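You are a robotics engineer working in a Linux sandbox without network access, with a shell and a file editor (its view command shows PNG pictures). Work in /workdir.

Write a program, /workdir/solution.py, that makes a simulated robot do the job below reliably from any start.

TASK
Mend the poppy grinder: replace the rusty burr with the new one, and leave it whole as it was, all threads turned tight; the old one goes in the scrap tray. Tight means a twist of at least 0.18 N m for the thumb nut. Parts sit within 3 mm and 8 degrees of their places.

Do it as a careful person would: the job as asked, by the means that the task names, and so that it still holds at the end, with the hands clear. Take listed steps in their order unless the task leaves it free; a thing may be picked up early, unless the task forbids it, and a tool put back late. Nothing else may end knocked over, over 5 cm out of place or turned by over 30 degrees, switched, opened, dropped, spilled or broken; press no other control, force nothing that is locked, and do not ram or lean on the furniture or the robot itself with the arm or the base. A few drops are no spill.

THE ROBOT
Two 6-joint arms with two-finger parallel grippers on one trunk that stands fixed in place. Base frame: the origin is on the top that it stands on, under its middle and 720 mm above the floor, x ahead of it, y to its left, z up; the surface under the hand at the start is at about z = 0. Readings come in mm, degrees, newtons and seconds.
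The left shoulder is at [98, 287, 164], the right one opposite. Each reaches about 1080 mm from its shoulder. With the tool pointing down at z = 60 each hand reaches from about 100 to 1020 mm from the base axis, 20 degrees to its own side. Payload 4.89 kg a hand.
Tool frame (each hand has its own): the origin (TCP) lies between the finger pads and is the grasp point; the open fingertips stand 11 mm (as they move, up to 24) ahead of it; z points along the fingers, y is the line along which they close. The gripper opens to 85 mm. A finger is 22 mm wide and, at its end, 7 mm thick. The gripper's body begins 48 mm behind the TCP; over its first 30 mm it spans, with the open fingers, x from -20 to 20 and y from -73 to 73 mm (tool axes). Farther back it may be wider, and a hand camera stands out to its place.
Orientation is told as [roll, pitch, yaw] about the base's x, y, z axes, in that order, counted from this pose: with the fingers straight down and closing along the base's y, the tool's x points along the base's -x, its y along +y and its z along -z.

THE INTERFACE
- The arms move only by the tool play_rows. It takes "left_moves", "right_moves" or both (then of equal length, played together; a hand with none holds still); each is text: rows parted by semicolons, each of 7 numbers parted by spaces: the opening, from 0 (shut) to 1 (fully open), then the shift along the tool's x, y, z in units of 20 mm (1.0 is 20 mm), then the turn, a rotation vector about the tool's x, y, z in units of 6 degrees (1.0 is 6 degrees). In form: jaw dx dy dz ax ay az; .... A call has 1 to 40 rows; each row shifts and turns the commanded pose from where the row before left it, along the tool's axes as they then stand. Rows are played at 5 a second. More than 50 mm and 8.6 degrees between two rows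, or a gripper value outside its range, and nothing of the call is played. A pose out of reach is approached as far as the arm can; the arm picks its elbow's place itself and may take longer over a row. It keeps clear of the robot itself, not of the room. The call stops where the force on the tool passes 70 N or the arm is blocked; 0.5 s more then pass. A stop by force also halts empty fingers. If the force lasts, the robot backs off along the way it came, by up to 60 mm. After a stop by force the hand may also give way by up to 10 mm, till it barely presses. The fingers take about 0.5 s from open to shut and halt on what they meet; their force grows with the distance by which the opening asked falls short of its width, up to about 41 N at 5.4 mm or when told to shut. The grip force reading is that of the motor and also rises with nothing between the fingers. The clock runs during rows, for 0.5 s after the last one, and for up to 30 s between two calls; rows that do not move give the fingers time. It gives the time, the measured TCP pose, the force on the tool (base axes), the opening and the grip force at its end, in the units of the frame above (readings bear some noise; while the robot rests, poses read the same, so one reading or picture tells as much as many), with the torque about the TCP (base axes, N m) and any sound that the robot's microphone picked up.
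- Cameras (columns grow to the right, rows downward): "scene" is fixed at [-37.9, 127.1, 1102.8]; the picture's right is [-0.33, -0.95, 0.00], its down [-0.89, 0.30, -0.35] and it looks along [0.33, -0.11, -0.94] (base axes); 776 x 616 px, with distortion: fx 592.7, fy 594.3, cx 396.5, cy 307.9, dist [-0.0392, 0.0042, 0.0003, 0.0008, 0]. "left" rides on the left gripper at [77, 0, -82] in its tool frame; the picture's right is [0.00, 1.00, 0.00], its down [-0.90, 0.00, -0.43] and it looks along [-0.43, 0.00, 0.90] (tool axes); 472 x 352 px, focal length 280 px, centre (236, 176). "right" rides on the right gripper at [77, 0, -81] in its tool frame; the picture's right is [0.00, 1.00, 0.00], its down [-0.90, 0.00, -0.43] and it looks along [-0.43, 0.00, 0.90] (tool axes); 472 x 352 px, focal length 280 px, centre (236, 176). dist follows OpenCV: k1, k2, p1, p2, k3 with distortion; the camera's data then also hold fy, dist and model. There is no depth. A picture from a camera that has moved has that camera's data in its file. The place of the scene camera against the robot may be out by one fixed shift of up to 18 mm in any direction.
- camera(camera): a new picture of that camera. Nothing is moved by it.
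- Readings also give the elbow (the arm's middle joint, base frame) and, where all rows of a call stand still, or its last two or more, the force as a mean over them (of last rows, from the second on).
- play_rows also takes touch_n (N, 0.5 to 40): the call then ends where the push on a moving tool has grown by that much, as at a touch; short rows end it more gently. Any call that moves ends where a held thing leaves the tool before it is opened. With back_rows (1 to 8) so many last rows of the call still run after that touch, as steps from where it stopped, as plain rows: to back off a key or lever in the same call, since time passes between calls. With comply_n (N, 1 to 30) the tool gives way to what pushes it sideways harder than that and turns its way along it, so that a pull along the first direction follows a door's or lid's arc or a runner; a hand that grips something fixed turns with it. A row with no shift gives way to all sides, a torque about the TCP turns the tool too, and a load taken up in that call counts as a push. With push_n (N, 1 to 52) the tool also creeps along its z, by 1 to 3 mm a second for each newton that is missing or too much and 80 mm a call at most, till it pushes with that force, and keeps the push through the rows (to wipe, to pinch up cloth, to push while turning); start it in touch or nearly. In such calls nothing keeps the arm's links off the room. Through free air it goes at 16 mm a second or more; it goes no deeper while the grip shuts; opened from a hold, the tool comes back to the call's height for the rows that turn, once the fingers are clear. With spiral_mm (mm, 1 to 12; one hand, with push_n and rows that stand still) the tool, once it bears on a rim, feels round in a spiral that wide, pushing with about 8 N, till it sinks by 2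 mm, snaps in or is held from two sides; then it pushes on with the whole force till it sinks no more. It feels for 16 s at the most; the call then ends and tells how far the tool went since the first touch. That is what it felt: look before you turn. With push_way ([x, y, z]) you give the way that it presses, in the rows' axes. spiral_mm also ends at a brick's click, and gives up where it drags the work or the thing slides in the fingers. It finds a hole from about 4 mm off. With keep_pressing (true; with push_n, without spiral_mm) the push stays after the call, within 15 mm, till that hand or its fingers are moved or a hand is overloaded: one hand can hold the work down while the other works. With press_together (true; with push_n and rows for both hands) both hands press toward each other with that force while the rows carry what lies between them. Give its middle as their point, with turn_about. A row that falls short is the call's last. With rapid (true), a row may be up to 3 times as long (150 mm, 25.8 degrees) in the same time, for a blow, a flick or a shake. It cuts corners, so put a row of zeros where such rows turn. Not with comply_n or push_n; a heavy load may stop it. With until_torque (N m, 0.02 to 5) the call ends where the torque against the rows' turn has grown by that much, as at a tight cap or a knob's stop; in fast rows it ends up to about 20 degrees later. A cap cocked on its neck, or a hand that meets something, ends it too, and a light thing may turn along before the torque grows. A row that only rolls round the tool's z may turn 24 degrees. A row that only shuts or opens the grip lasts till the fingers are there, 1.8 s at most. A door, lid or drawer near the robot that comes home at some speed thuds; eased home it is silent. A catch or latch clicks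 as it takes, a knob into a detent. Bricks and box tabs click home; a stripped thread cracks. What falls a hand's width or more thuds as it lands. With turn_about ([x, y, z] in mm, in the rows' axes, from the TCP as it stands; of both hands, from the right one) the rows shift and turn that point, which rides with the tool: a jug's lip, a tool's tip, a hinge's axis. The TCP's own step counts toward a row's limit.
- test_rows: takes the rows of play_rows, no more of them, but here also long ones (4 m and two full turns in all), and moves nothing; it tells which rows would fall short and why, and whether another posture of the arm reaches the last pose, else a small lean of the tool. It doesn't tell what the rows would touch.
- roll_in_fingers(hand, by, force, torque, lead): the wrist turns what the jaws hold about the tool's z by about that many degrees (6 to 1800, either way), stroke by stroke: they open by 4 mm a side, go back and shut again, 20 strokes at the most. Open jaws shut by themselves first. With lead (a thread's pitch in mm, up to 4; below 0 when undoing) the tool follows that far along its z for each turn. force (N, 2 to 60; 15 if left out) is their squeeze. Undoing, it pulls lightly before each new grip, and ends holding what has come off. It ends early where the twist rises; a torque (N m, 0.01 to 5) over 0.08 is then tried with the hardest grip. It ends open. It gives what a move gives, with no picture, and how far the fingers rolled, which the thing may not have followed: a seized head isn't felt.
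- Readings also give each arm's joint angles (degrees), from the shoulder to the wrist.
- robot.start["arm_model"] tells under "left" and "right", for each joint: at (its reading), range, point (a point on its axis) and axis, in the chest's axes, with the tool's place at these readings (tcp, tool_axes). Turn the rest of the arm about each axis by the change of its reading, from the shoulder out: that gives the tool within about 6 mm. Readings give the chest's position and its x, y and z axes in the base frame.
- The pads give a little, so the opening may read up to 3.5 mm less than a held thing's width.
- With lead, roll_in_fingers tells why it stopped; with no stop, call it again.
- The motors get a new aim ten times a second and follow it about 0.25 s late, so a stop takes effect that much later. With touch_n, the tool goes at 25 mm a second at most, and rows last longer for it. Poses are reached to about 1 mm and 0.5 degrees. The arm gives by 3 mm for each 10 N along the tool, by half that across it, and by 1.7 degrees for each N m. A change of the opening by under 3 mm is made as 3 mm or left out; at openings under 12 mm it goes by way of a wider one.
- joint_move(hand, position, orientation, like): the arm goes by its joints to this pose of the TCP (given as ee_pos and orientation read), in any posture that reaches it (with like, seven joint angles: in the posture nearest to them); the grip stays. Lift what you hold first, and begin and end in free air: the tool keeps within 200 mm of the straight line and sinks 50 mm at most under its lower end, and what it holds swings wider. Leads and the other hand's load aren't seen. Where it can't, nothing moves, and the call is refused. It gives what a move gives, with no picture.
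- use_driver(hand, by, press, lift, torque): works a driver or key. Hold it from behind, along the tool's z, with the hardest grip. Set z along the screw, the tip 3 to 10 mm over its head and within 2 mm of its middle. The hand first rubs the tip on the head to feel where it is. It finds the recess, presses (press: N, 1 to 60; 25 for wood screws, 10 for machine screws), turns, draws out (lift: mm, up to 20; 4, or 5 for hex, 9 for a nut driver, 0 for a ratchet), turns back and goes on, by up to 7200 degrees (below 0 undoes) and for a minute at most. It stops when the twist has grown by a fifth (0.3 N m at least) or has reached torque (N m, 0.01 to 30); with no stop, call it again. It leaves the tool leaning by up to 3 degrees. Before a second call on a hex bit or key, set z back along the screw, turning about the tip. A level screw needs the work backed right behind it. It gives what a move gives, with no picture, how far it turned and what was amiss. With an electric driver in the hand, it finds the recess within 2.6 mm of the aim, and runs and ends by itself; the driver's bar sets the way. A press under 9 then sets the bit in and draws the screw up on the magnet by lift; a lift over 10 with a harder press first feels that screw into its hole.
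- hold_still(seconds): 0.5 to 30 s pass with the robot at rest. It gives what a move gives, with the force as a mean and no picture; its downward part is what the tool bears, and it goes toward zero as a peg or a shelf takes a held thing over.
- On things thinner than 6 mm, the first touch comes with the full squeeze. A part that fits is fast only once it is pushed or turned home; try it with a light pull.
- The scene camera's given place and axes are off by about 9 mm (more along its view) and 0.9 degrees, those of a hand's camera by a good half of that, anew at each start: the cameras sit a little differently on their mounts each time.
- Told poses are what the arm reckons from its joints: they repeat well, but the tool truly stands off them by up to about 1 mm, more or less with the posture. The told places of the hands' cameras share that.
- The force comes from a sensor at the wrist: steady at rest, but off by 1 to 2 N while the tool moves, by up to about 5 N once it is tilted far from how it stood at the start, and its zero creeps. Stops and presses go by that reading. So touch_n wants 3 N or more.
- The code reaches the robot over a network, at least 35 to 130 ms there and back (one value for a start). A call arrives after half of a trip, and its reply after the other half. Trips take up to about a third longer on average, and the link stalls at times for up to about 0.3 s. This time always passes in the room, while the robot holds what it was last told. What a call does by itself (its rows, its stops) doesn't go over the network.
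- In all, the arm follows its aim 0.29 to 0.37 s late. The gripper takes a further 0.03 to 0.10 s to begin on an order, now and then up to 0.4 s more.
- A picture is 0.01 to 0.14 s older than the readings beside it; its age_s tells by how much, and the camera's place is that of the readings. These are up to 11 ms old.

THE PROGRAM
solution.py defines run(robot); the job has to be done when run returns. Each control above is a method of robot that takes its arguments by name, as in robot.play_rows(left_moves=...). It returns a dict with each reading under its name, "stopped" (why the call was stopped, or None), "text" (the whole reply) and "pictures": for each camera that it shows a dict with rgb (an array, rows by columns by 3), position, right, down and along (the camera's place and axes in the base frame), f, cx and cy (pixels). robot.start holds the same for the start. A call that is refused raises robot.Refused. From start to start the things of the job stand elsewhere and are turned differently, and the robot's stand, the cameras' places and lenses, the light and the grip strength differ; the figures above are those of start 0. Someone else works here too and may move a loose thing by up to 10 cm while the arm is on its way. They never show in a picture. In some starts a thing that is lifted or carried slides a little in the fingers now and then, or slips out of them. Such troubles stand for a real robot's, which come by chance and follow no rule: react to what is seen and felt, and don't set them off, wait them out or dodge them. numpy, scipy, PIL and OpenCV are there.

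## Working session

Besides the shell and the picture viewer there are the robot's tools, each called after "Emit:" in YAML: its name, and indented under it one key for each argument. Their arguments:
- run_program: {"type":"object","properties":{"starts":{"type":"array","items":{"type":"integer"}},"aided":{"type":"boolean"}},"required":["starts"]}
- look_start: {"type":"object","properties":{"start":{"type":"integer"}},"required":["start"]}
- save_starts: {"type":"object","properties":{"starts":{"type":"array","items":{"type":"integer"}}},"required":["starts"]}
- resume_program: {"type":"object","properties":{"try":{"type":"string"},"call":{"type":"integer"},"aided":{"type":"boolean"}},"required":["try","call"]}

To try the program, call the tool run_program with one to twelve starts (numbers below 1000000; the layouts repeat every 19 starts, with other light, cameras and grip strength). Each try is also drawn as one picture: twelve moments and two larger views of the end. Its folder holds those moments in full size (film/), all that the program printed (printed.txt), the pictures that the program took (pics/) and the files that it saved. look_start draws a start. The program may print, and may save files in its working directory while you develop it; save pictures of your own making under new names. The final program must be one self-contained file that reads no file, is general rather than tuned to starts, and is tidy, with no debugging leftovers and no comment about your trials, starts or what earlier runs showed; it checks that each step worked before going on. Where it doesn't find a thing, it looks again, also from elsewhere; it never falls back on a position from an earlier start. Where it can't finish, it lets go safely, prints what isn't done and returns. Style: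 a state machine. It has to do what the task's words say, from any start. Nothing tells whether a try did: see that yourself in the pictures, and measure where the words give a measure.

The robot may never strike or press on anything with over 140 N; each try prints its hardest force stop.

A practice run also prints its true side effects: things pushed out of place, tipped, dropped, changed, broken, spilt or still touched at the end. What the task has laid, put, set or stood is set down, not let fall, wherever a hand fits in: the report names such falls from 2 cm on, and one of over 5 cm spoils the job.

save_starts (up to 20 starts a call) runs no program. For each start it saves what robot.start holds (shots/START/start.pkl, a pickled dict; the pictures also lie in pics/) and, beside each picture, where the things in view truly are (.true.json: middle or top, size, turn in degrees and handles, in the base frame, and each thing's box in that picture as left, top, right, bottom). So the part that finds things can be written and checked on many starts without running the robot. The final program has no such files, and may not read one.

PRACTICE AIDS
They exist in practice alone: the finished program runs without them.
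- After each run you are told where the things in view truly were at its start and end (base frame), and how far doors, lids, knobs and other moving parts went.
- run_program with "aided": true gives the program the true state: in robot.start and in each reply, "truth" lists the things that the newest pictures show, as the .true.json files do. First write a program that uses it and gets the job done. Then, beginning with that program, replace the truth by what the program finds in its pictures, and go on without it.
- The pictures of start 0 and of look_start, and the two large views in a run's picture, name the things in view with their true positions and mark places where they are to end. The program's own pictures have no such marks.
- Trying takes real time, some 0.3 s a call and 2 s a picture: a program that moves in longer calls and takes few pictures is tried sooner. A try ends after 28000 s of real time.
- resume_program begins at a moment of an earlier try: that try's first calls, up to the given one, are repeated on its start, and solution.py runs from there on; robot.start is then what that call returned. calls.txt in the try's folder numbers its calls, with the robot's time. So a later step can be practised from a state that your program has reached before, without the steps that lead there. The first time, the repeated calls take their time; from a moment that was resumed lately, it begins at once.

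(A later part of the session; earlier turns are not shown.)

View /workdir/tmp/m3.png

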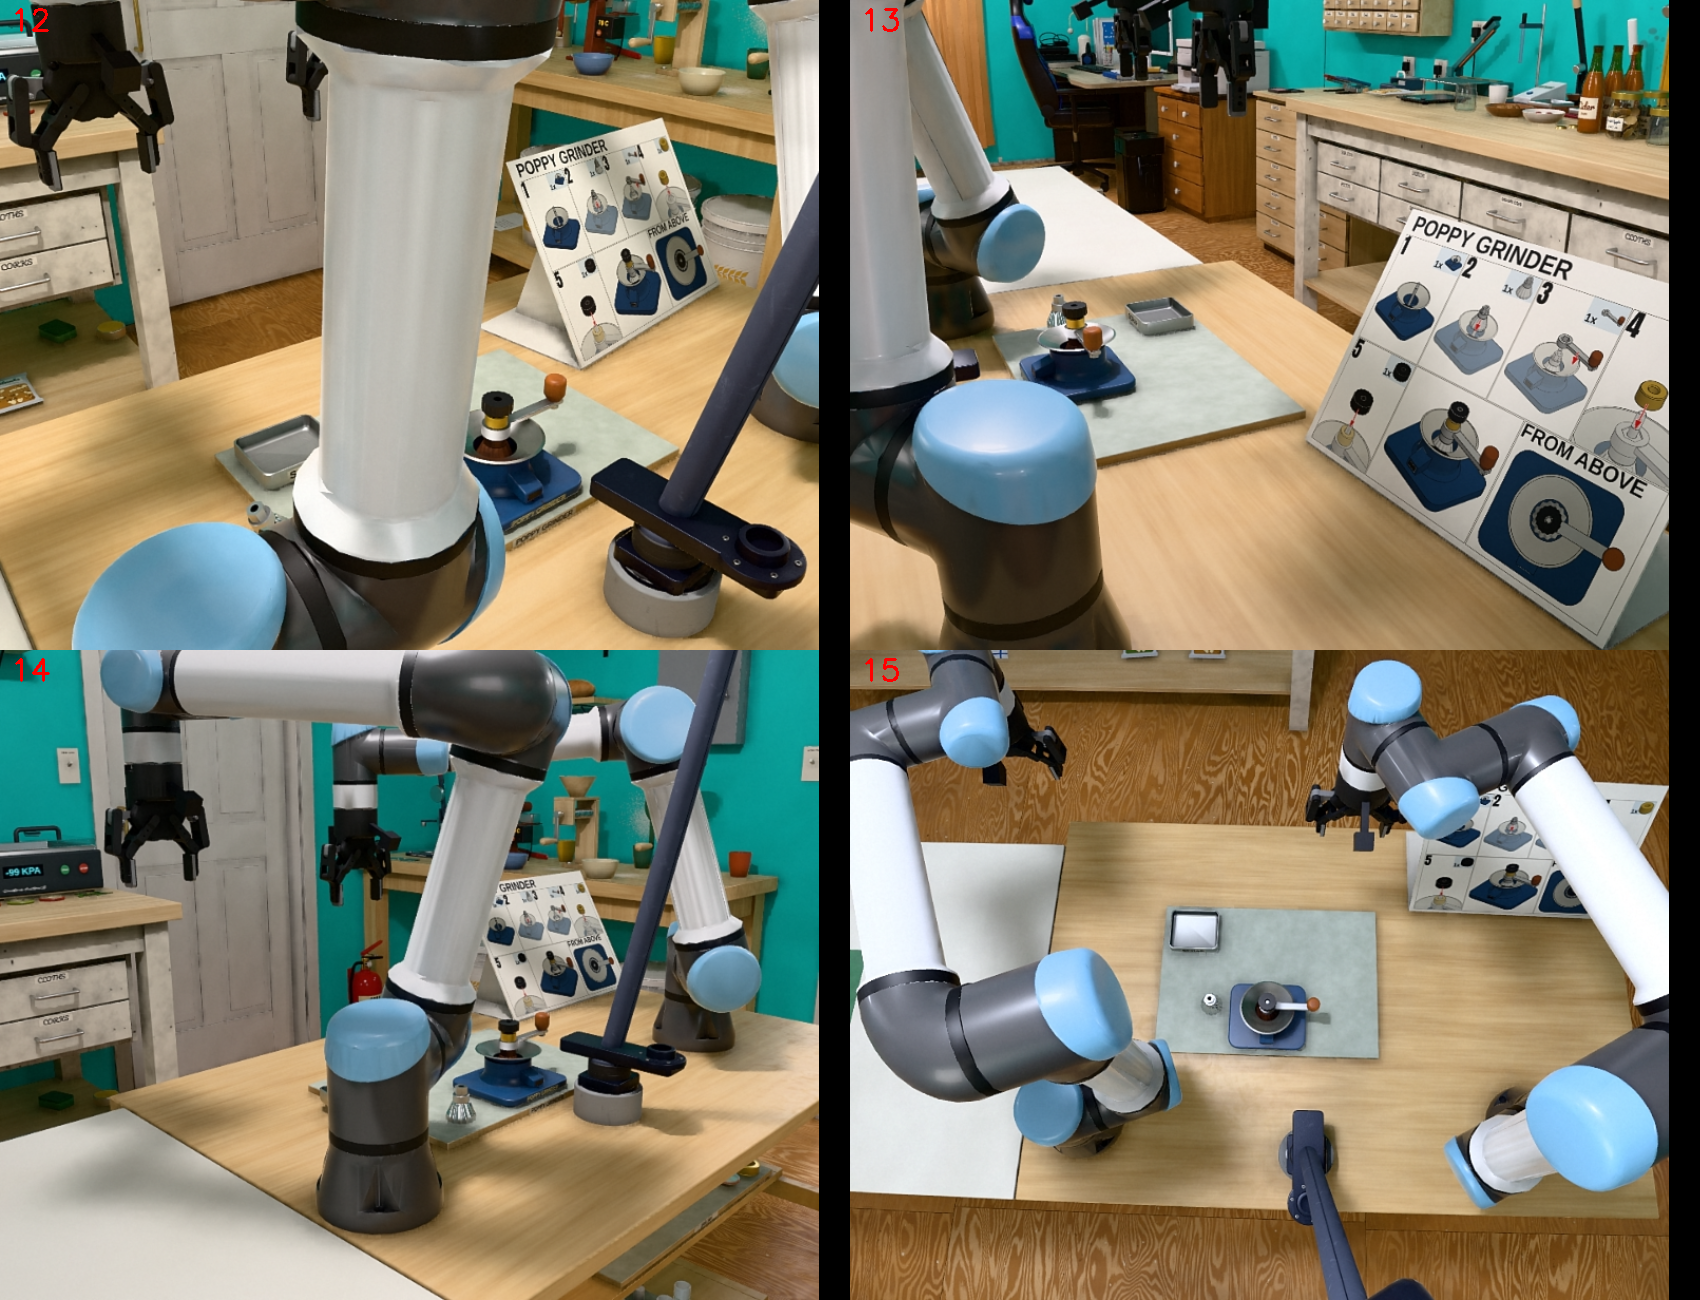

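```bash
cd /workdir; python3 -c "
import cv2, numpy as np
im=cv2.imread('shots/5/pics/000_scene.png')
c=im[150:600,400:776]
cv2.imwrite('tmp/leaf.png',cv2.resize(c,None,fx=3,fy=3,interpolation=cv2.INTER_CUBIC))
"
```

```text
(no output)
```

View /workdir/tmp/leaf.png

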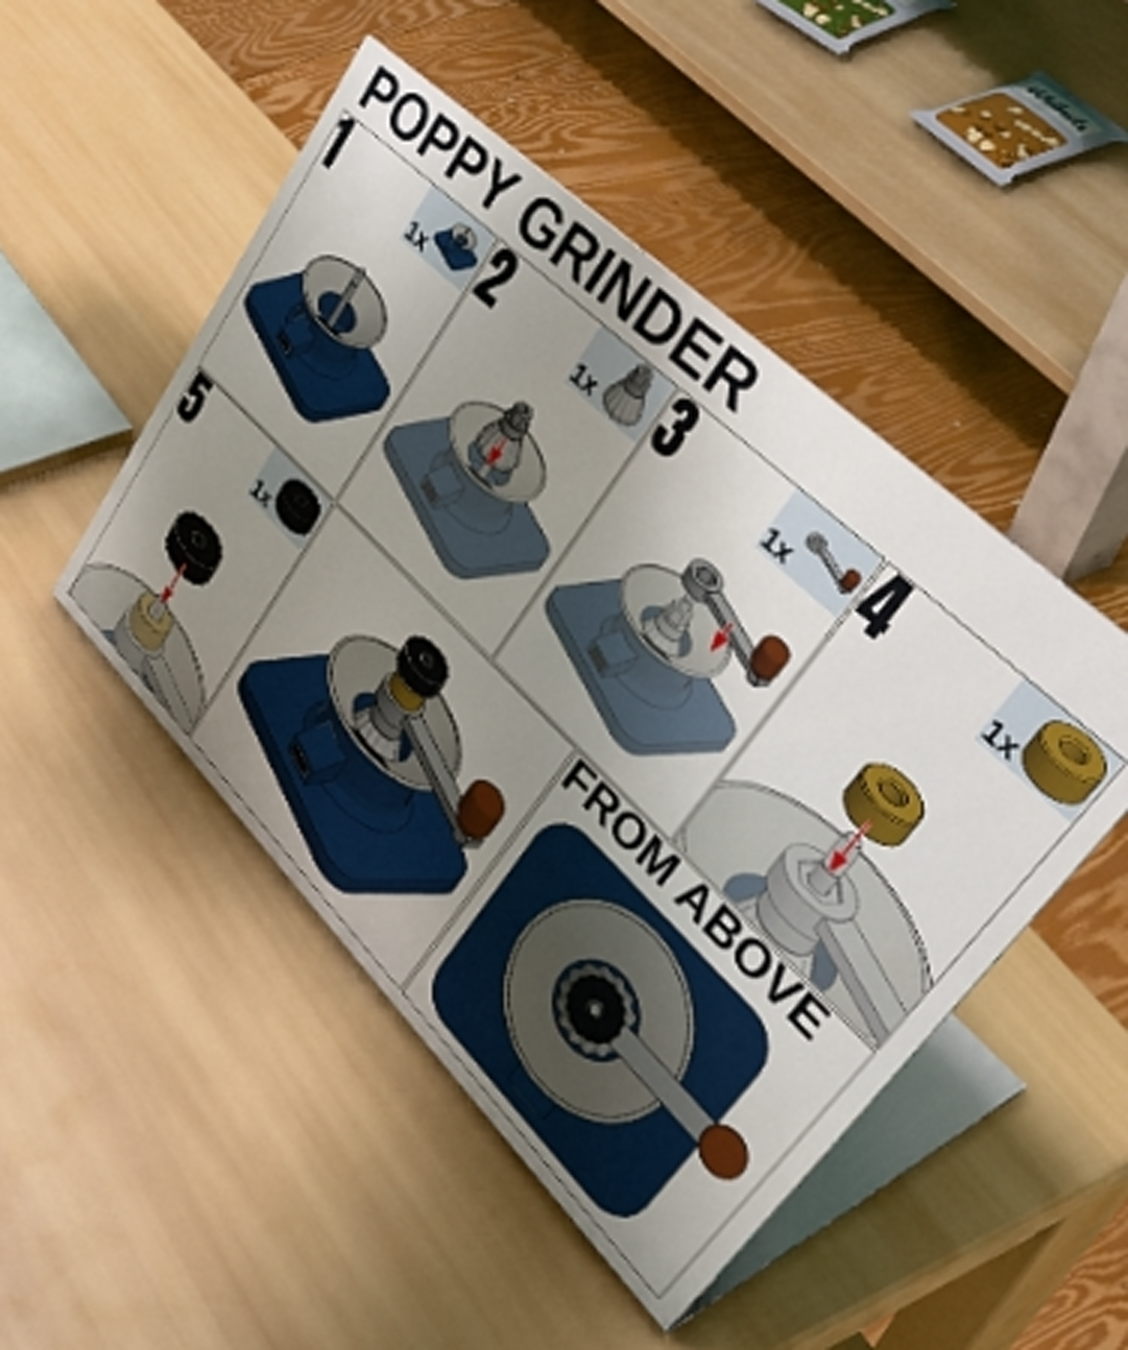

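```bash
cd /workdir; mkdir -p dev; cat > dev/lib0.py <<'EOF'
import numpy as np, cv2, pickle
from scipy.spatial.transform import Rotation as Rot
R0=np.diag([-1.,1.,-1.])
def rpy2R(o): return Rot.from_euler('xyz',o,degrees=True).as_matrix()@R0
def R2rpy(R): return Rot.from_matrix(R@R0).as_euler('xyz',degrees=True)
def down(yaw): return rpy2R([0,0,yaw])
class H:
    def __init__(s,robot):
        s.r=robot; s.last=robot.start; s.shots=[]
        s.jaw={h:min(1,robot.start[h+'_finger_gap']/85.) for h in('left','right')}
    def pose(s,h): return np.array(s.last[h+'_ee_pos']),rpy2R(s.last[h+'_orientation'])
    def upd(s,r,tag='',h='right'):
        s.last=r
        print(tag,'t',r['t'],r[h+'_ee_pos'],r[h+'_orientation'],'F',r[h+'_wrist_force'],'T',r[h+'_wrist_torque'],'gap',r[h+'_finger_gap'],r[h+'_finger_force'],'STOP' if r['stopped'] else '',r['stopped'] or '')
        return r
    def rows(s,h,p,R,jaw,step=40,ang=8):
        p0,Ra=s.pose(h); p=np.array(p,float)
        rv=Rot.from_matrix(Ra.T@R).as_rotvec()
        n=int(max(1,np.ceil(np.linalg.norm(p-p0)/step),np.ceil(np.degrees(np.linalg.norm(rv))/ang)))
        out=[];Rc=Ra
        for i in range(n):
            d=Rc.T@(p-p0)/n
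            out.append([jaw,*(d/20),*(np.degrees(rv)/n/6)])
            Rc=Rc@Rot.from_rotvec(rv/n).as_matrix()
        return out
    def play(s,h,rows,tag='',**k):
        for i in range(0,len(rows),40):
            t='; '.join(' '.join('%.4f'%v for v in r) for r in rows[i:i+40])
            r=s.upd(s.r.play_rows(**{h+'_moves':t},**k),tag,h)
            if r['stopped']: break
        return r
    def move(s,h,p,R=None,jaw=None,step=40,ang=8,tag='',**k):
        if jaw is not None: s.jaw[h]=jaw
        if R is None: R=s.pose(h)[1]
        return s.play(h,s.rows(h,p,R,s.jaw[h],step,ang),tag or 'move %s'%np.round(p,1),**k)
    def grip(s,h,jaw):
        s.jaw[h]=jaw
        return s.play(h,[[jaw,0,0,0,0,0,0]]*3,'grip')
    def shot(s,c,name):
        r=s.r.camera(camera=c); p=r['pictures'][c]
        cv2.imwrite(name+'.png',p['rgb'][:,:,::-1])
        s.shots.append(dict(name=name,cam=c,pic=p,state={k:v for k,v in s.last.items() if k not in('pictures','text')},truth=r.get('truth')))
        pickle.dump(s.shots,open('shots.pkl','wb'))
        return p
    def aim(s,h,target,dist,yaw,tilt,tag=''):
        R=Rot.from_euler('z',yaw,degrees=True).as_matrix()@Rot.from_euler('y',-tilt,degrees=True).as_matrix()@R0
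        along=R@np.array([-.43,0,.903]); c=np.array(target)-dist*along
        return s.move(h,c-R@np.array([77,0,-82.]),R,tag=tag)
def truth(r,name):
    t=r['truth']
    if isinstance(t,dict): t=t.get('things',t)
    for x in t:
        if name in x['name'] and 'centre' in x: return x
EOF
cat > dev/e1.py <<'EOF'
def run(robot):
    h=H(robot)
    print(robot.start['truth'])
    nut=np.array(truth(robot.start,'thumb nut')['centre']); nb=np.array(truth(robot.start,'new burr')['centre'])
    r=h.move('right',[nut[0]+60,nut[1],330],down(0))
    print(r['text']); print(r.keys(), r['pictures'].keys())
    h.shot('right','a0')
    for yaw in (0,90,-90):
        h.move('right',[nut[0],nut[1],200],down(yaw)); h.shot('right','b%d'%yaw)
        h.move('right',[nut[0],nut[1],145],down(yaw)); r=h.shot('right','c%d'%yaw)
        print(h.last['right_joint angles'])
        h.move('right',[nut[0],nut[1],200],down(yaw))
        if yaw==90: h.move('right',[nut[0],nut[1],200],down(0))
    h.move('right',[nut[0],nut[1],200],down(0))
    h.move('right',[nb[0],nb[1],200],down(0)); h.shot('right','n0')
    h.move('right',[nb[0],nb[1],90],down(0)); h.shot('right','n1')
    h.move('right',[nb[0]+77,nb[1],60],down(0)); h.shot('right','n2')
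    h.move('right',[nb[0],nb[1],200],down(0))
    r=robot.camera(camera='scene'); print(r['text']); print(r.keys())
EOF
cat dev/lib0.py dev/e1.py > solution.py
```

```text
(no output)
```

Emit:
run_program:
  starts: [5]
  aided: true

```text
start 5: the program ran to its end; ended at 28 s after 27 calls; force stops 0; side effects: none; picture: runs/002_start5/film.png
truly, at the start (base frame, mm): new burr middle [290.0, 255.0, 37.0], turned -40.0 degrees; poppy grinder crank middle [267.0, 45.0, 96.0], turned -94.0 degrees; thrust collar middle [270.0, 87.0, 95.0], turned -94.0 degrees; thumb nut middle [270.0, 87.0, 110.0], turned -94.0 degrees; rusty burr middle [270.0, 87.0, 64.0], turned -94.0 degrees; scrap tray top [450.0, 230.0, 16.0], turned -94.0 degrees; poppy grinder board middle [345.0, 82.0, 6.0], turned -94.0 degrees; poppy grinder middle [265.0, 87.0, 62.0], turned -94.0 degrees; scrap tray middle [450.0, 230.0, 23.0], turned -94.0 degrees
truly, at the end (base frame, mm): new burr middle [290.0, 255.0, 37.0], turned -40.0 degrees; poppy grinder crank middle [267.0, 45.0, 96.0], turned -94.0 degrees; thrust collar middle [270.0, 87.0, 95.0], turned -94.0 degrees; thumb nut middle [270.0, 87.0, 110.0], turned -94.0 degrees; rusty burr middle [270.0, 87.0, 64.0], turned -94.0 degrees; scrap tray top [450.0, 230.0, 16.0], turned -94.0 degrees; poppy grinder middle [265.0, 87.0, 62.0], turned -94.0 degrees; scrap tray middle [450.0, 230.0, 23.0], turned -94.0 degrees; poppy grinder board middle [345.0, 82.0, 6.0], turned -94.0 degrees
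', 'text', 't', 'left_ee_pos', 'left_orientation', 'left_wrist_force', 'left_wrist_torque', 'left_finger_gap', 'left_finger_force', 'left_joint angles', 'left_elbow', 'right_ee_pos', 'right_orientation', 'right_wrist_force', 'right_wrist_torque', 'right_finger_gap', 'right_finger_force', 'right_joint angles', 'right_elbow', "right joints allow a turn about the tool's z of", 'chest position', 'chest axes', 'truth', 'pictures']) dict_keys([])
move [270.  87. 200.] t 3.1 [269.8, 86.8, 200.1] [-0.1, -0.1, 0.0] F [0.5, 0.2, 0.3] T [-0.03, 0.07, 0.01] gap 85.0 0.1  
move [270.  87. 145.] t 4.2 [270.6, 87.6, 145.6] [0.2, 0.4, 0.0] F [0.1, 0.3, 0.6] T [-0.03, 0.03, -0.01] gap 85.0 0.1  
[53.2, 12.4, 0.0, 106.9, 119.1, 89.6, 53.1]
move [270.  87. 200.] t 5.3 [269.0, 87.2, 199.8] [0.1, -0.2, 0.0] F [0.5, 0.0, -0.4] T [0.02, 0.07, -0.03] gap 85.0 0.0  
move [270.  87. 200.] t 8.3 [270.1, 86.7, 199.9] [0.1, -0.1, 90.0] F [0.2, 0.1, -0.1] T [-0.01, 0.05, -0.01] gap 85.0 0.0  
move [270.  87. 145.] t 9.4 [270.7, 87.0, 145.1] [0.2, 0.0, 89.8] F [0.3, 0.0, 0.3] T [0.01, 0.05, 0.02] gap 85.0 0.1  
[53.3, 12.3, 0.0, 107.0, 119.2, 89.9, -36.6]
move [270.  87. 200.] t 10.5 [270.0, 86.5, 199.9] [-0.3, 0.3, 90.3] F [-0.1, -0.1, -0.2] T [0.02, -0.01, -0.01] gap 85.0 0.1  
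move [270.  87. 200.] t 13.5 [269.5, 87.1, 199.5] [0.1, 0.0, -0.4] F [-0.1, 0.3, 0.0] T [-0.04, 0.01, -0.01] gap 85.0 0.1  
move [270.  87. 200.] t 16.6 [269.6, 87.0, 199.8] [0.1, 0.0, -89.6] F [0.3, 0.1, -0.4] T [-0.02, 0.06, -0.01] gap 85.0 0.1  
move [270.  87. 145.] t 17.6 [269.7, 87.1, 144.6] [0.1, 0.0, -90.0] F [0.2, 0.3, 0.6] T [-0.03, 0.04, 0.03] gap 85.0 0.2  
[53.4, 12.3, 0.0, 107.1, 119.5, 90.1, 143.4]
move [270.  87. 200.] t 18.7 [270.4, 86.3, 200.0] [-0.3, 0.3, -90.0] F [0.0, 0.0, -0.6] T [0.02, -0.01, -0.01] gap 85.0 0.1  
move [270.  87. 200.] t 21.7 [270.3, 87.5, 200.3] [-0.3, 0.2, -0.3] F [-0.1, 0.4, -0.1] T [-0.05, 0.0, -0.01] gap 85.0 0.0  
move [290. 255. 200.] t 23.4 [289.0, 255.5, 200.6] [-0.3, -0.1, 0.0] F [-0.1, -0.2, 0.1] T [0.07, -0.02, -0.02] gap 85.0 0.1  
move [290. 255.  90.] t 24.7 [290.3, 255.4, 89.6] [0.2, -0.2, 0.0] F [0.3, -0.2, 0.1] T [0.05, 0.04, 0.01] gap 85.0 0.0  
move [367. 255.  60.] t 26.1 [367.4, 255.4, 59.8] [0.1, 0.1, 0.1] F [-0.5, 0.2, 0.1] T [-0.02, -0.05, 0.0] gap 85.0 0.0  
move [290. 255. 200.] t 27.7 [290.1, 254.4, 200.1] [0.1, 0.0, 0.0] F [0.5, 0.7, -0.6] T [-0.09, 0.08, -0.01] gap 85.0 0.1  
taken
dict_keys(['stopped', 'text', 'taken', 'truth', 'pictures'])
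```

```bash
cd /workdir; ls runs/002_start5 runs/002_start5/*/; head -c 3500 runs/002_start5/printed.txt | tail -c 1700; cat > dev/mont.py <<'EOF'
import sys,cv2,numpy as np,os
def mont(files,out,cols=3,scale=1.0,crop=None):
    ims=[]
    for f in files:
        im=cv2.imread(f) if isinstance(f,str) else f
        if crop: im=im[crop[1]:crop[3],crop[0]:crop[2]]
        im=cv2.resize(im,None,fx=scale,fy=scale,interpolation=cv2.INTER_CUBIC if scale>1 else cv2.INTER_AREA)
        if isinstance(f,str): cv2.putText(im,os.path.basename(f)[:-4],(4,16),0,.55,(0,0,255),2)
        ims.append(im)
    h=max(i.shape[0] for i in ims); w=max(i.shape[1] for i in ims)
    rows=(len(ims)+cols-1)//cols
    c=np.zeros((rows*h,cols*w,3),np.uint8)
    for j,im in enumerate(ims): c[(j//cols)*h:(j//cols)*h+im.shape[0],(j%cols)*w:(j%cols)*w+im.shape[1]]=im
    cv2.imwrite(out,c)
if __name__=='__main__':
    mont(sys.argv[4:],sys.argv[1],int(sys.argv[2]),float(sys.argv[3]))
EOF
cd runs/002_start5; python3 ../../dev/mont.py ../../tmp/m.png 3 1.3 a0.png b0.png c0.png b90.png c90.png c-90.png n0.png n1.png n2.png
```

```text
runs/002_start5:
a0.png
b-90.png
b0.png
b90.png
c-90.png
c0.png
c90.png
calls.txt
film
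film.png
n0.png
n1.png
n2.png
pics
printed.txt
shots.pkl
solution.py

runs/002_start5/film/:
00_0s.png
01_5s.png
02_5s.png
03_10s.png
04_17s.png
05_17s.png
06_22s.png
07_22s.png
08_28s.png
09_28s.png
10_28s.png
11_28s.png

runs/002_start5/pics/:
000_left.json
000_left.png
000_right.json
000_right.png
000_scene.json
000_scene.png
002_right.json
002_right.png
004_right.json
004_right.png
006_right.json
006_right.png
010_right.json
010_right.png
012_right.json
012_right.png
018_right.json
018_right.png
020_right.json
020_right.png
025_right.json
025_right.png
027_right.json
027_right.png
029_right.json
029_right.png
032_scene.json
032_scene.png
ght_finger_force: 0.1
right_joint angles: [48.6, 9.0, 0.0, 82.7, 91.8, 90.2, 48.6]
right_elbow: [98.9, -365.0, 583.9]
right joints allow a turn about the tool's z of: [120.0, -220.0]
chest position: [0.0, -0.2, 164.1]
chest axes: [[1.0, 0.0, 0.0], [0.0, 1.0, 0.0], [0.0, 0.0, 1.0]]
dict_keys(['stopped', 'text', 't', 'left_ee_pos', 'left_orientation', 'left_wrist_force', 'left_wrist_torque', 'left_finger_gap', 'left_finger_force', 'left_joint angles', 'left_elbow', 'right_ee_pos', 'right_orientation', 'right_wrist_force', 'right_wrist_torque', 'right_finger_gap', 'right_finger_force', 'right_joint angles', 'right_elbow', "right joints allow a turn about the tool's z of", 'chest position', 'chest axes', 'truth', 'pictures']) dict_keys([])
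move [270.  87. 200.] t 3.1 [269.8, 86.8, 200.1] [-0.1, -0.1, 0.0] F [0.5, 0.2, 0.3] T [-0.03, 0.07, 0.01] gap 85.0 0.1  
move [270.  87. 145.] t 4.2 [270.6, 87.6, 145.6] [0.2, 0.4, 0.0] F [0.1, 0.3, 0.6] T [-0.03, 0.03, -0.01] gap 85.0 0.1  
[53.2, 12.4, 0.0, 106.9, 119.1, 89.6, 53.1]
move [270.  87. 200.] t 5.3 [269.0, 87.2, 199.8] [0.1, -0.2, 0.0] F [0.5, 0.0, -0.4] T [0.02, 0.07, -0.03] gap 85.0 0.0  
move [270.  87. 200.] t 8.3 [270.1, 86.7, 199.9] [0.1, -0.1, 90.0] F [0.2, 0.1, -0.1] T [-0.01, 0.05, -0.01] gap 85.0 0.0  
move [270.  87. 145.] t 9.4 [270.7, 87.0, 145.1] [0.2, 0.0, 89.8] F [0.3, 0.0, 0.3] T [0.01, 0.05, 0.02] gap 85.0 0.1  
[53.3, 12.3, 0.0, 107.0, 119.2, 89.9, -36.6]
move [270.  87. 200.] t 10.5 [270.0, 86.5, 199.9] [-0.3, 0.3, 90.3] F [-0.1, -0.1, -0.2] T [0.02, -0.01, -0.01] gap 85.0 0.1  
move [270.  87. 200.] t 13.5 [269.5, 87.1, 199.5] [0.1, 0.0, -0.4] F [-0.1, 0.3, 0.0] T [-0.04, 0.01, -0.01] gap 85.0 0.1  
move 
```

View /workdir/tmp/m.png

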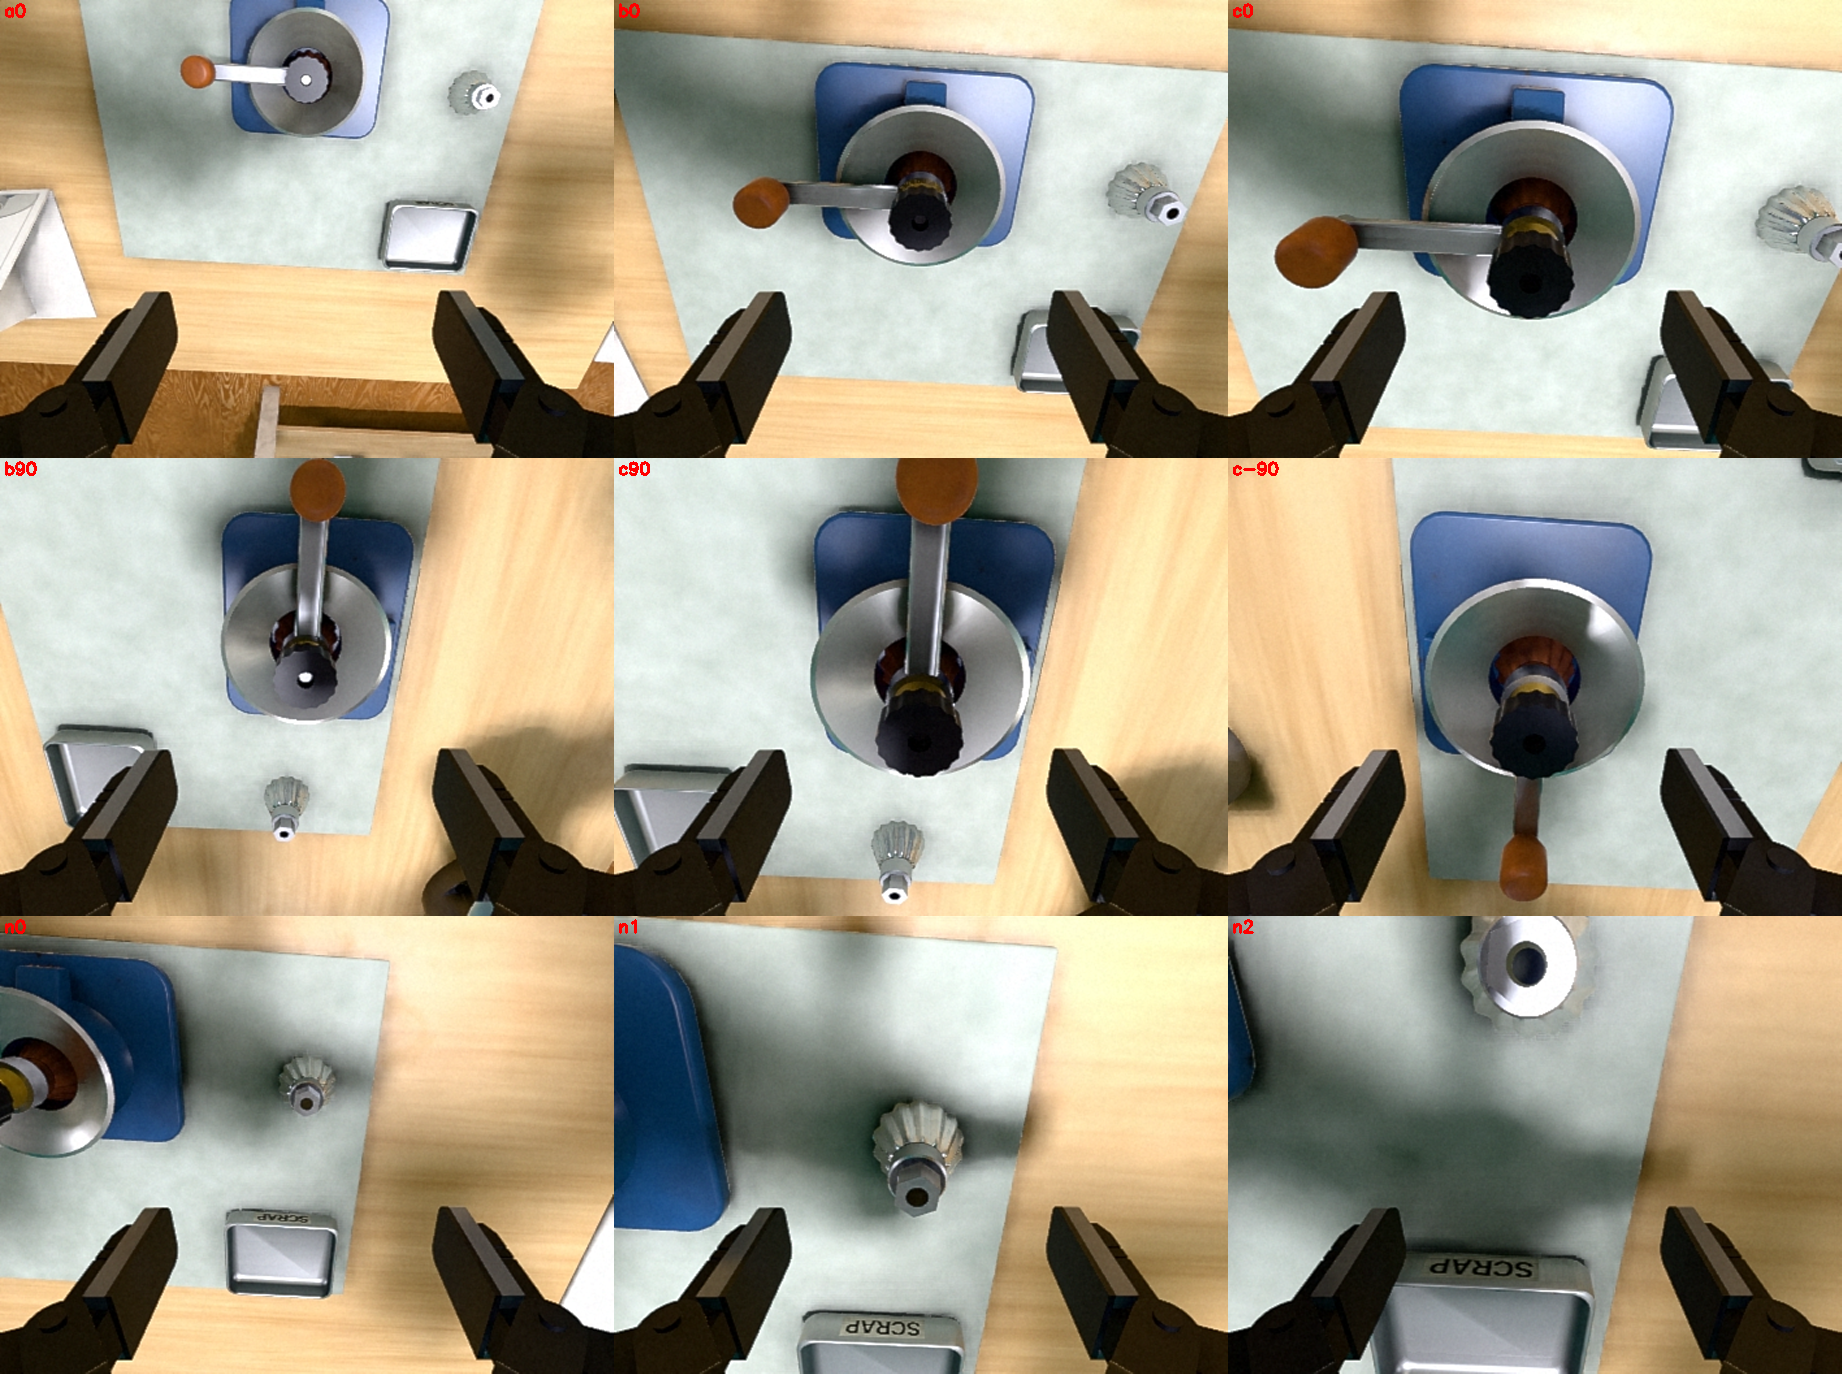

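```bash
cd /workdir; cat > dev/e2.py <<'EOF'
def show(h,*names):
    r=h.r.camera(camera='left')
    for x in r['truth']:
        if any(n in x['name'] for n in names) and 'centre' in x: print('    ',x['name'],x['centre'],x['yaw'],x['tilt'],x['foot_top_z'])
def run(robot):
    h=H(robot)
    nut=np.array(truth(robot.start,'thumb nut')['centre']); nb=np.array(truth(robot.start,'new burr')['centre'])
    x,y=nut[:2]
    h.aim('left',[x,y,95],300,-110,50)
    h.aim('left',[x,y,90],190,-110,55)
    h.shot('left','s0')
    h.move('right',[x,y,260],down(-4))
    h.move('right',[x,y,160],jaw=.6)
    h.shot('right','r0')
    h.move('right',[x,y,127],step=15)
    h.shot('left','s1');h.shot('right','r1')
    h.grip('right',0.)
    h.shot('left','s2');h.shot('right','r2')
    show(h,'nut','crank')
    for i in range(8):
        h.play('right',[[0,0,0,0,0,0,-1.]],'turn')
    show(h,'nut','crank')
    for i in range(6):
        r=robot.roll_in_fingers(hand='right',by=-360,lead=-1.5,force=20); h.upd(r,'roll'); print(r['text'].split('\n')[0], {k:v for k,v in r.items() if not k.startswith(('left','right','chest')) and k not in('text','truth','pictures')})
        show(h,'nut','crank'); h.shot('left','u%d'%i)
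        if r['right_finger_gap']<34: break
EOF
cat dev/lib0.py dev/e2.py > solution.py
```

```text
(no output)
```

Emit:
run_program:
  starts: [5]
  aided: true

```text
start 5: the program ran to its end; ended at 225 s after 40 calls; force stops 0; side effects: burr nut is still touched; picture: runs/003_start5/film.png
truly, at the start (base frame, mm): new burr middle [290.0, 255.0, 37.0], turned -40.0 degrees; poppy grinder crank middle [267.0, 45.0, 96.0], turned -94.0 degrees; thrust collar middle [270.0, 87.0, 95.0], turned -94.0 degrees; thumb nut middle [270.0, 87.0, 110.0], turned -94.0 degrees; rusty burr middle [270.0, 87.0, 64.0], turned -94.0 degrees; scrap tray top [450.0, 230.0, 16.0], turned -94.0 degrees; poppy grinder board middle [345.0, 82.0, 6.0], turned -94.0 degrees; poppy grinder middle [265.0, 87.0, 62.0], turned -94.0 degrees; scrap tray middle [450.0, 230.0, 23.0], turned -94.0 degrees
truly, at the end (base frame, mm): new burr middle [290.0, 255.0, 37.0], turned -40.0 degrees; poppy grinder crank middle [267.0, 44.0, 93.0], turned -94.0 degrees; thrust collar middle [270.0, 87.0, 97.0], turned -92.0 degrees; thumb nut middle [270.0, 87.0, 123.0], turned -67.0 degrees; rusty burr middle [270.0, 87.0, 64.0], turned -94.0 degrees; scrap tray top [450.0, 230.0, 16.0], turned -94.0 degrees; poppy grinder middle [265.0, 87.0, 62.0], turned -94.0 degrees; poppy grinder board middle [345.0, 82.0, 6.0], turned -94.0 degrees; scrap tray middle [450.0, 230.0, 23.0], turned -94.0 degrees
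] [-0.1, -0.1, 25.8] F [-0.1, 1.1, 0.2] T [-0.05, 0.06, -0.02] gap 32.0 33.1  
turn t 16.0 [270.3, 86.8, 127.6] [-0.1, -0.1, 31.9] F [-0.5, -0.2, 0.4] T [-0.05, -0.1, 0.0] gap 32.0 33.1  
turn t 16.8 [270.2, 86.8, 127.6] [-0.2, -0.1, 38.1] F [0.6, -0.2, 0.4] T [0.09, 0.13, -0.03] gap 32.0 32.9  
turn t 17.6 [270.2, 86.8, 127.6] [-0.2, -0.1, 44.0] F [-0.2, 0.6, 0.4] T [-0.08, -0.05, -0.02] gap 32.0 32.8  
     poppy grinder crank [267.0, 45.0, 96.0] -94.0 0 [77.0, 115.0]
     thumb nut [270.0, 87.0, 110.0] -46.0 0 [102.0, 118.0]
roll t 53.7 [270.6, 86.9, 129.0] [0.2, -0.3, 44.1] F [0.2, 0.2, -0.1] T [-0.02, 0.04, -0.01] gap 48.0 0.1  
t: 53.7 {'stopped': None, 't': 53.7, 'fingers rolled': -360.0, 'strokes': 4}
     poppy grinder crank [267.0, 44.0, 94.0] -94.0 4 [71.0, 117.0]
     thumb nut [270.0, 87.0, 111.0] -45.0 0 [103.0, 119.0]
roll t 90.2 [270.0, 86.4, 131.1] [0.3, -0.4, 44.2] F [0.1, 0.4, -0.6] T [-0.04, 0.04, -0.01] gap 48.0 0.0  
t: 90.2 {'stopped': None, 't': 90.2, 'fingers rolled': -360.0, 'strokes': 4}
     poppy grinder crank [266.0, 44.0, 93.0] -94.0 6 [68.0, 118.0]
     thumb nut [270.0, 87.0, 113.0] -46.0 0 [105.0, 121.0]
roll t 126.9 [270.8, 86.8, 132.7] [0.7, -0.5, 44.3] F [0.3, 0.3, -0.3] T [-0.04, 0.05, 0.0] gap 48.0 0.0  
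t: 126.9 {'stopped': None, 't': 126.9, 'fingers rolled': -360.0, 'strokes': 4}
     poppy grinder crank [267.0, 44.0, 93.0] -94.0 6 [68.0, 118.0]
     thumb nut [270.0, 87.0, 114.0] -46.0 0 [106.0, 122.0]
roll t 163.0 [270.8, 86.5, 134.2] [1.5, -0.6, 44.0] F [0.1, -0.2, -0.1] T [0.05, 0.01, -0.01] gap 48.0 0.1  
t: 163.0 {'stopped': None, 't': 163.0, 'fingers rolled': -360.0, 'strokes': 4}
     poppy grinder crank [267.0, 44.0, 93.0] -94.0 6 [68.0, 118.0]
     thumb nut [270.0, 87.0, 115.0] -46.0 0 [107.0, 123.0]
roll t 202.2 [270.5, 86.2, 136.0] [1.7, -0.5, 43.9] F [0.0, -0.3, 0.1] T [0.06, 0.03, -0.01] gap 48.0 0.0  
t: 202.2 {'stopped': None, 't': 202.2, 'fingers rolled': -360.0, 'strokes': 4}
     poppy grinder crank [267.0, 44.0, 93.0] -94.0 6 [68.0, 118.0]
     thumb nut [270.0, 87.0, 116.0] -47.0 0 [108.0, 124.0]
roll t 224.5 [270.6, 86.1, 142.2] [-1.2, -0.3, -156.2] F [0.0, 0.0, -0.2] T [0.02, 0.0, 0.01] gap 32.0 31.9 STOP it has come off its thread and is still held
t: 224.5 {'stopped': 'it has come off its thread and is still held', 't': 224.5, 'fingers rolled': -340.0, 'strokes': 3}
     poppy grinder crank [267.0, 44.0, 93.0] -94.0 6 [68.0, 118.0]
     thumb nut [270.0, 87.0, 123.0] -67.0 1 [114.0, 131.0]
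```

```bash
cd /workdir/runs/003_start5; head -18 printed.txt; python3 ../../dev/mont.py ../../tmp/m.png 3 1.3 s0.png s1.png s2.png r0.png r1.png r2.png u0.png u2.png u5.png; cat calls.txt | tail -5
```

```text
move [330.9 254.4 176.6] t 3.7 [330.1, 253.9, 177.0] [-0.4, -50.1, -109.7] F [-2.6, -2.7, 1.2] T [0.35, -0.24, 0.17] gap 85.0 0.0  
move [296.  158.5 137.5] t 4.9 [296.3, 158.7, 137.6] [0.1, -55.0, -110.1] F [-3.7, -2.9, 0.7] T [0.29, -0.3, 0.31] gap 85.0 0.1  
move [270.  87. 260.] t 6.8 [269.4, 86.5, 259.8] [-0.3, -0.2, -4.0] F [0.2, -0.3, -0.2] T [0.06, 0.03, 0.0] gap 85.0 0.1  
move [270.  87. 160.] t 8.0 [270.6, 88.0, 159.7] [-0.3, -0.1, -4.0] F [0.2, 0.4, 0.5] T [-0.06, 0.03, 0.01] gap 51.1 0.1  
move [270.  87. 127.] t 9.3 [270.4, 87.0, 127.2] [-0.2, -0.1, -4.0] F [0.5, -0.1, 0.1] T [0.01, 0.07, 0.0] gap 51.1 0.0  
grip t 10.9 [270.3, 86.7, 127.5] [-0.2, -0.1, -4.0] F [0.0, -0.6, 1.0] T [-0.07, 0.05, -0.01] gap 32.0 32.9  
     poppy grinder crank [267.0, 45.0, 96.0] -94.0 0 [77.0, 115.0]
     thumb nut [270.0, 87.0, 110.0] -94.0 0 [102.0, 118.0]
turn t 11.8 [270.3, 86.8, 127.5] [-0.2, -0.2, 1.8] F [0.3, 0.2, 0.5] T [-0.03, 0.04, -0.07] gap 32.0 32.6  
turn t 12.7 [270.3, 86.8, 127.5] [-0.2, -0.2, 7.9] F [0.1, 0.0, 0.2] T [0.01, 0.03, -0.06] gap 32.0 33.0  
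turn t 13.5 [270.3, 86.8, 127.5] [-0.2, -0.2, 13.7] F [-0.1, -0.9, 1.4] T [-0.05, -0.01, -0.04] gap 32.0 32.7  
turn t 14.3 [270.3, 86.8, 127.6] [-0.2, -0.1, 19.9] F [-0.2, 0.8, 0.1] T [-0.14, -0.04, 0.02] gap 32.0 33.0  
turn t 15.2 [270.3, 86.8, 127.6] [-0.1, -0.1, 25.8] F [-0.1, 1.1, 0.2] T [-0.05, 0.06, -0.02] gap 32.0 33.1  
turn t 16.0 [270.3, 86.8, 127.6] [-0.1, -0.1, 31.9] F [-0.5, -0.2, 0.4] T [-0.05, -0.1, 0.0] gap 32.0 33.1  
turn t 16.8 [270.2, 86.8, 127.6] [-0.2, -0.1, 38.1] F [0.6, -0.2, 0.4] T [0.09, 0.13, -0.03] gap 32.0 32.9  
turn t 17.6 [270.2, 86.8, 127.6] [-0.2, -0.1, 44.0] F [-0.2, 0.6, 0.4] T [-0.08, -0.05, -0.02] gap 32.0 32.8  
     poppy grinder crank [267.0, 45.0, 96.0] -94.0 0 [77.0, 115.0]
     thumb nut [270.0, 87.0, 110.0] -46.0 0 [102.0, 118.0]
36 202.2 s camera
37 202.3 s camera
38 224.5 s roll_in_fingers
39 224.6 s camera
40 224.6 s camera
```

View /workdir/tmp/m.png

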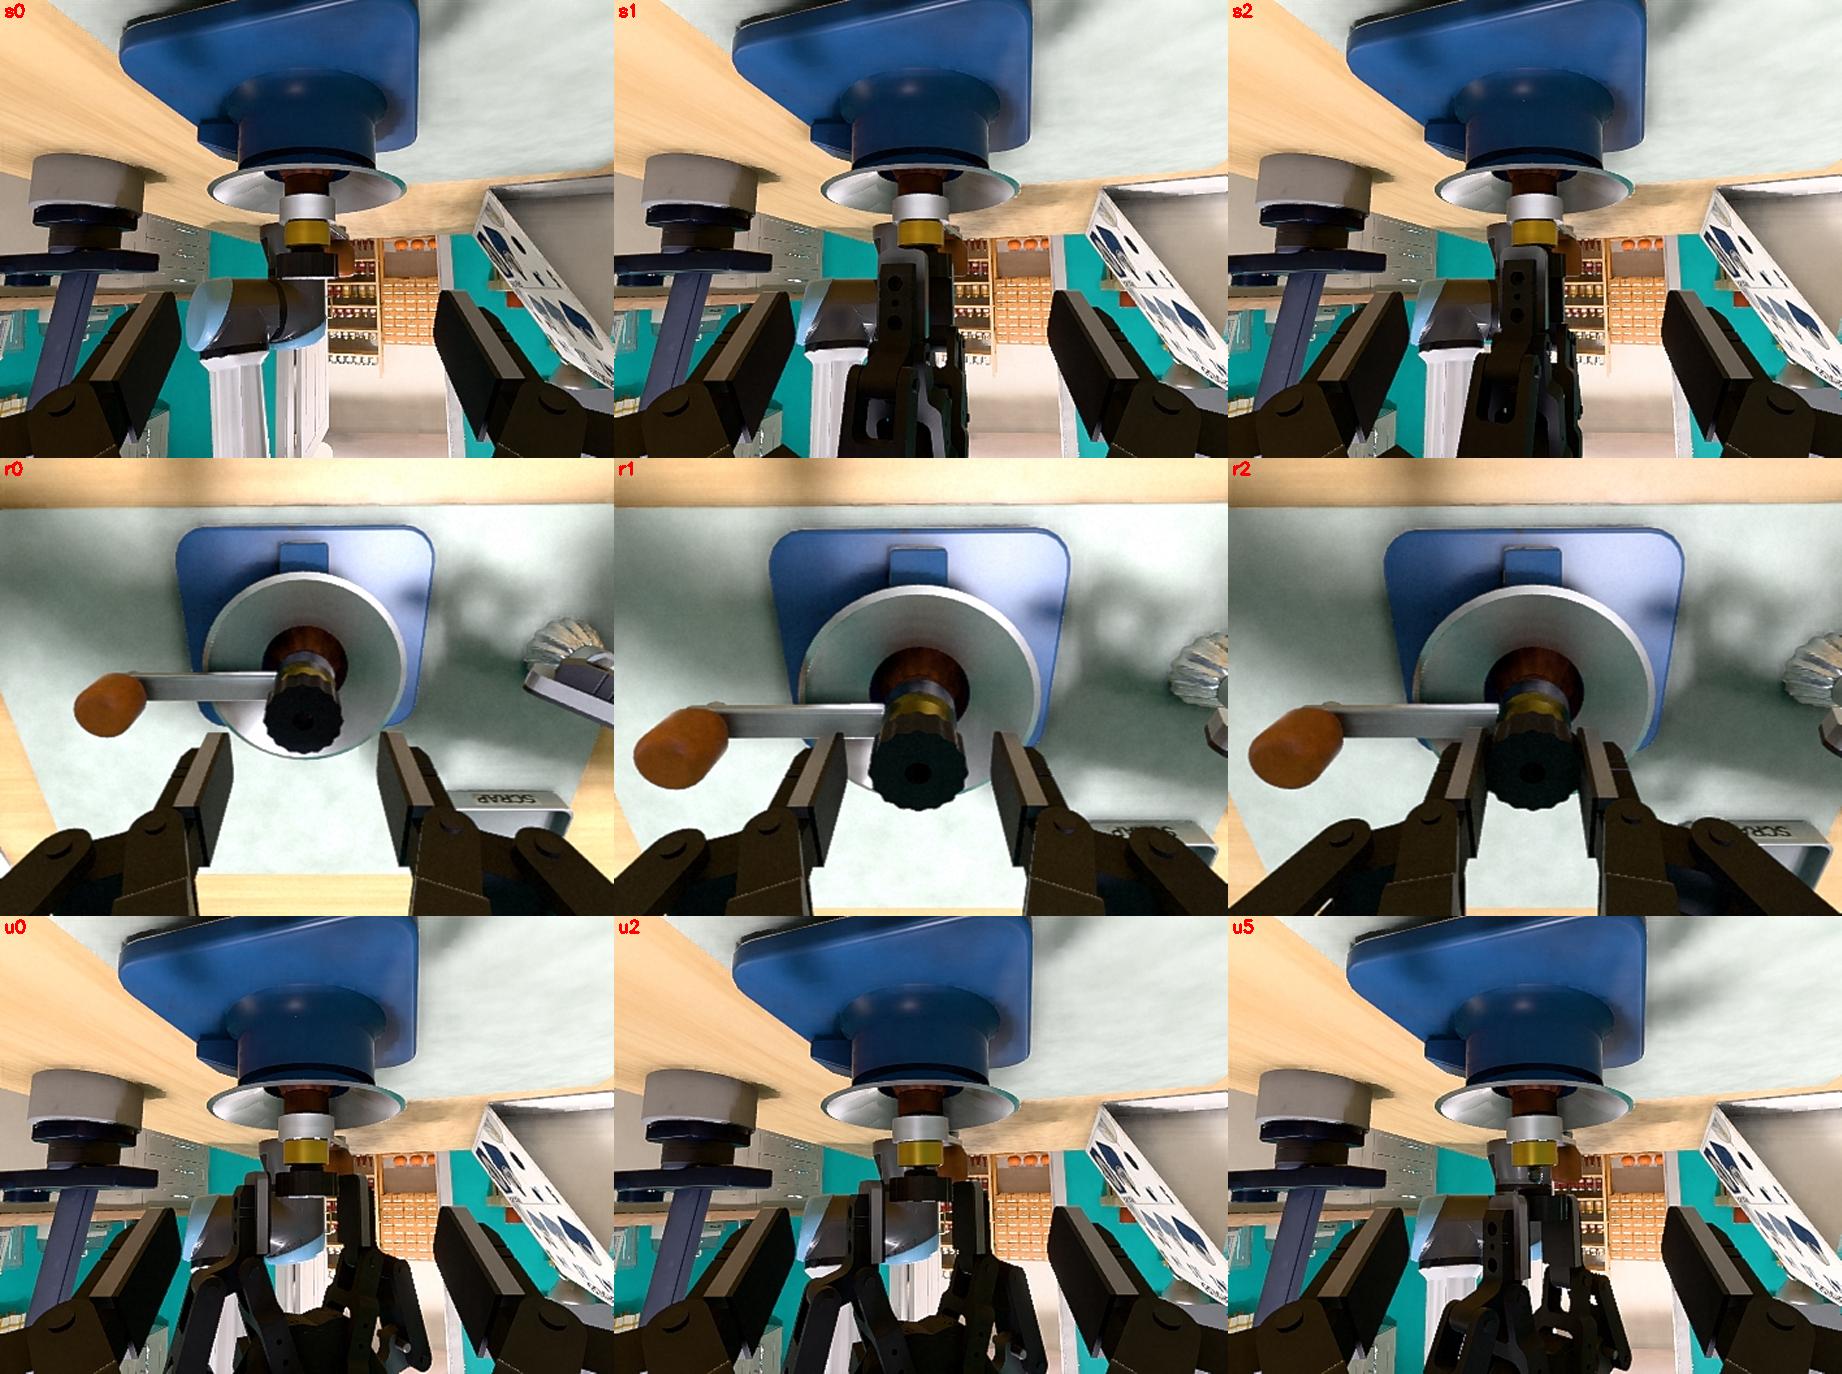

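```bash
cd /workdir; cat > dev/e3.py <<'EOF'
def show(h,*names,cam='left'):
    r=h.r.camera(camera=cam)
    for x in r['truth']:
        if any(n in x['name'] for n in names) and 'centre' in x: print('    ',x['name'],x['centre'],x['yaw'],x['tilt'],x['foot_top_z'])
def run(robot):
    h=H(robot); h.jaw['right']=0
    x,y=270.2,86.8
    h.move('right',[x,y,165],step=10); h.shot('left','a0')
    h.move('right',[x,y,165],down(-4),ang=8); h.shot('left','a1'); h.shot('right','a2')
    h.move('right',[420,60,165]); h.move('right',[420,60,50]); h.move('right',[420,60,25],step=5,touch_n=4)
    h.grip('right',.55); h.shot('right','a3'); h.move('right',[420,60,70]); h.shot('right','a4'); show(h,'nut',cam='right')
    h.move('right',[420,60,165]); h.move('right',[x,y,150]); h.shot('right','b0'); h.shot('left','b1')
    h.move('right',[x,y,117],down(-94),jaw=.45,step=15); h.grip('right',0);h.shot('left','b2'); h.shot('right','b3')
    h.move('right',[x,y,150],step=8);h.shot('left','b4'); show(h,'collar','crank')
    h.move('right',[420,-10,165],down(-4)); h.move('right',[420,-10,50]); h.move('right',[420,-10,25],step=5,touch_n=4)
    h.grip('right',.45); h.move('right',[420,-10,70]); h.shot('right','b5'); show(h,'collar',cam='right')
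    h.move('right',[420,-10,165]); h.move('right',[x,y,150]); h.shot('right','c0'); h.shot('left','c1')
    h.move('right',[x,y,150],down(-94),jaw=.55);h.shot('right','c2')
    h.move('right',[x,y,102],down(-94),jaw=.55,step=15); h.shot('left','c3'); h.grip('right',0);h.shot('left','c4'); h.shot('right','c5'); show(h,'crank','rusty')
    for z in (106,112,125,150):
        h.move('right',[x,y,z],step=5); show(h,'crank','rusty')
    h.shot('left','c6');h.shot('right','c7')
    h.move('right',[340,-30,165]); h.move('right',[340,-30,60]); h.move('right',[340,-30,25],step=5,touch_n=4);show(h,'crank',cam='right')
    h.grip('right',.55); h.move('right',[340,-30,80]); h.shot('right','c8'); show(h,'crank',cam='right')
    h.move('right',[340,-30,165]); h.move('right',[x,y,150],down(-4)); h.shot('right','d0'); h.shot('left','d1');show(h,'rusty')
EOF
cat dev/lib0.py dev/e3.py > solution.py
```

```text
(no output)
```

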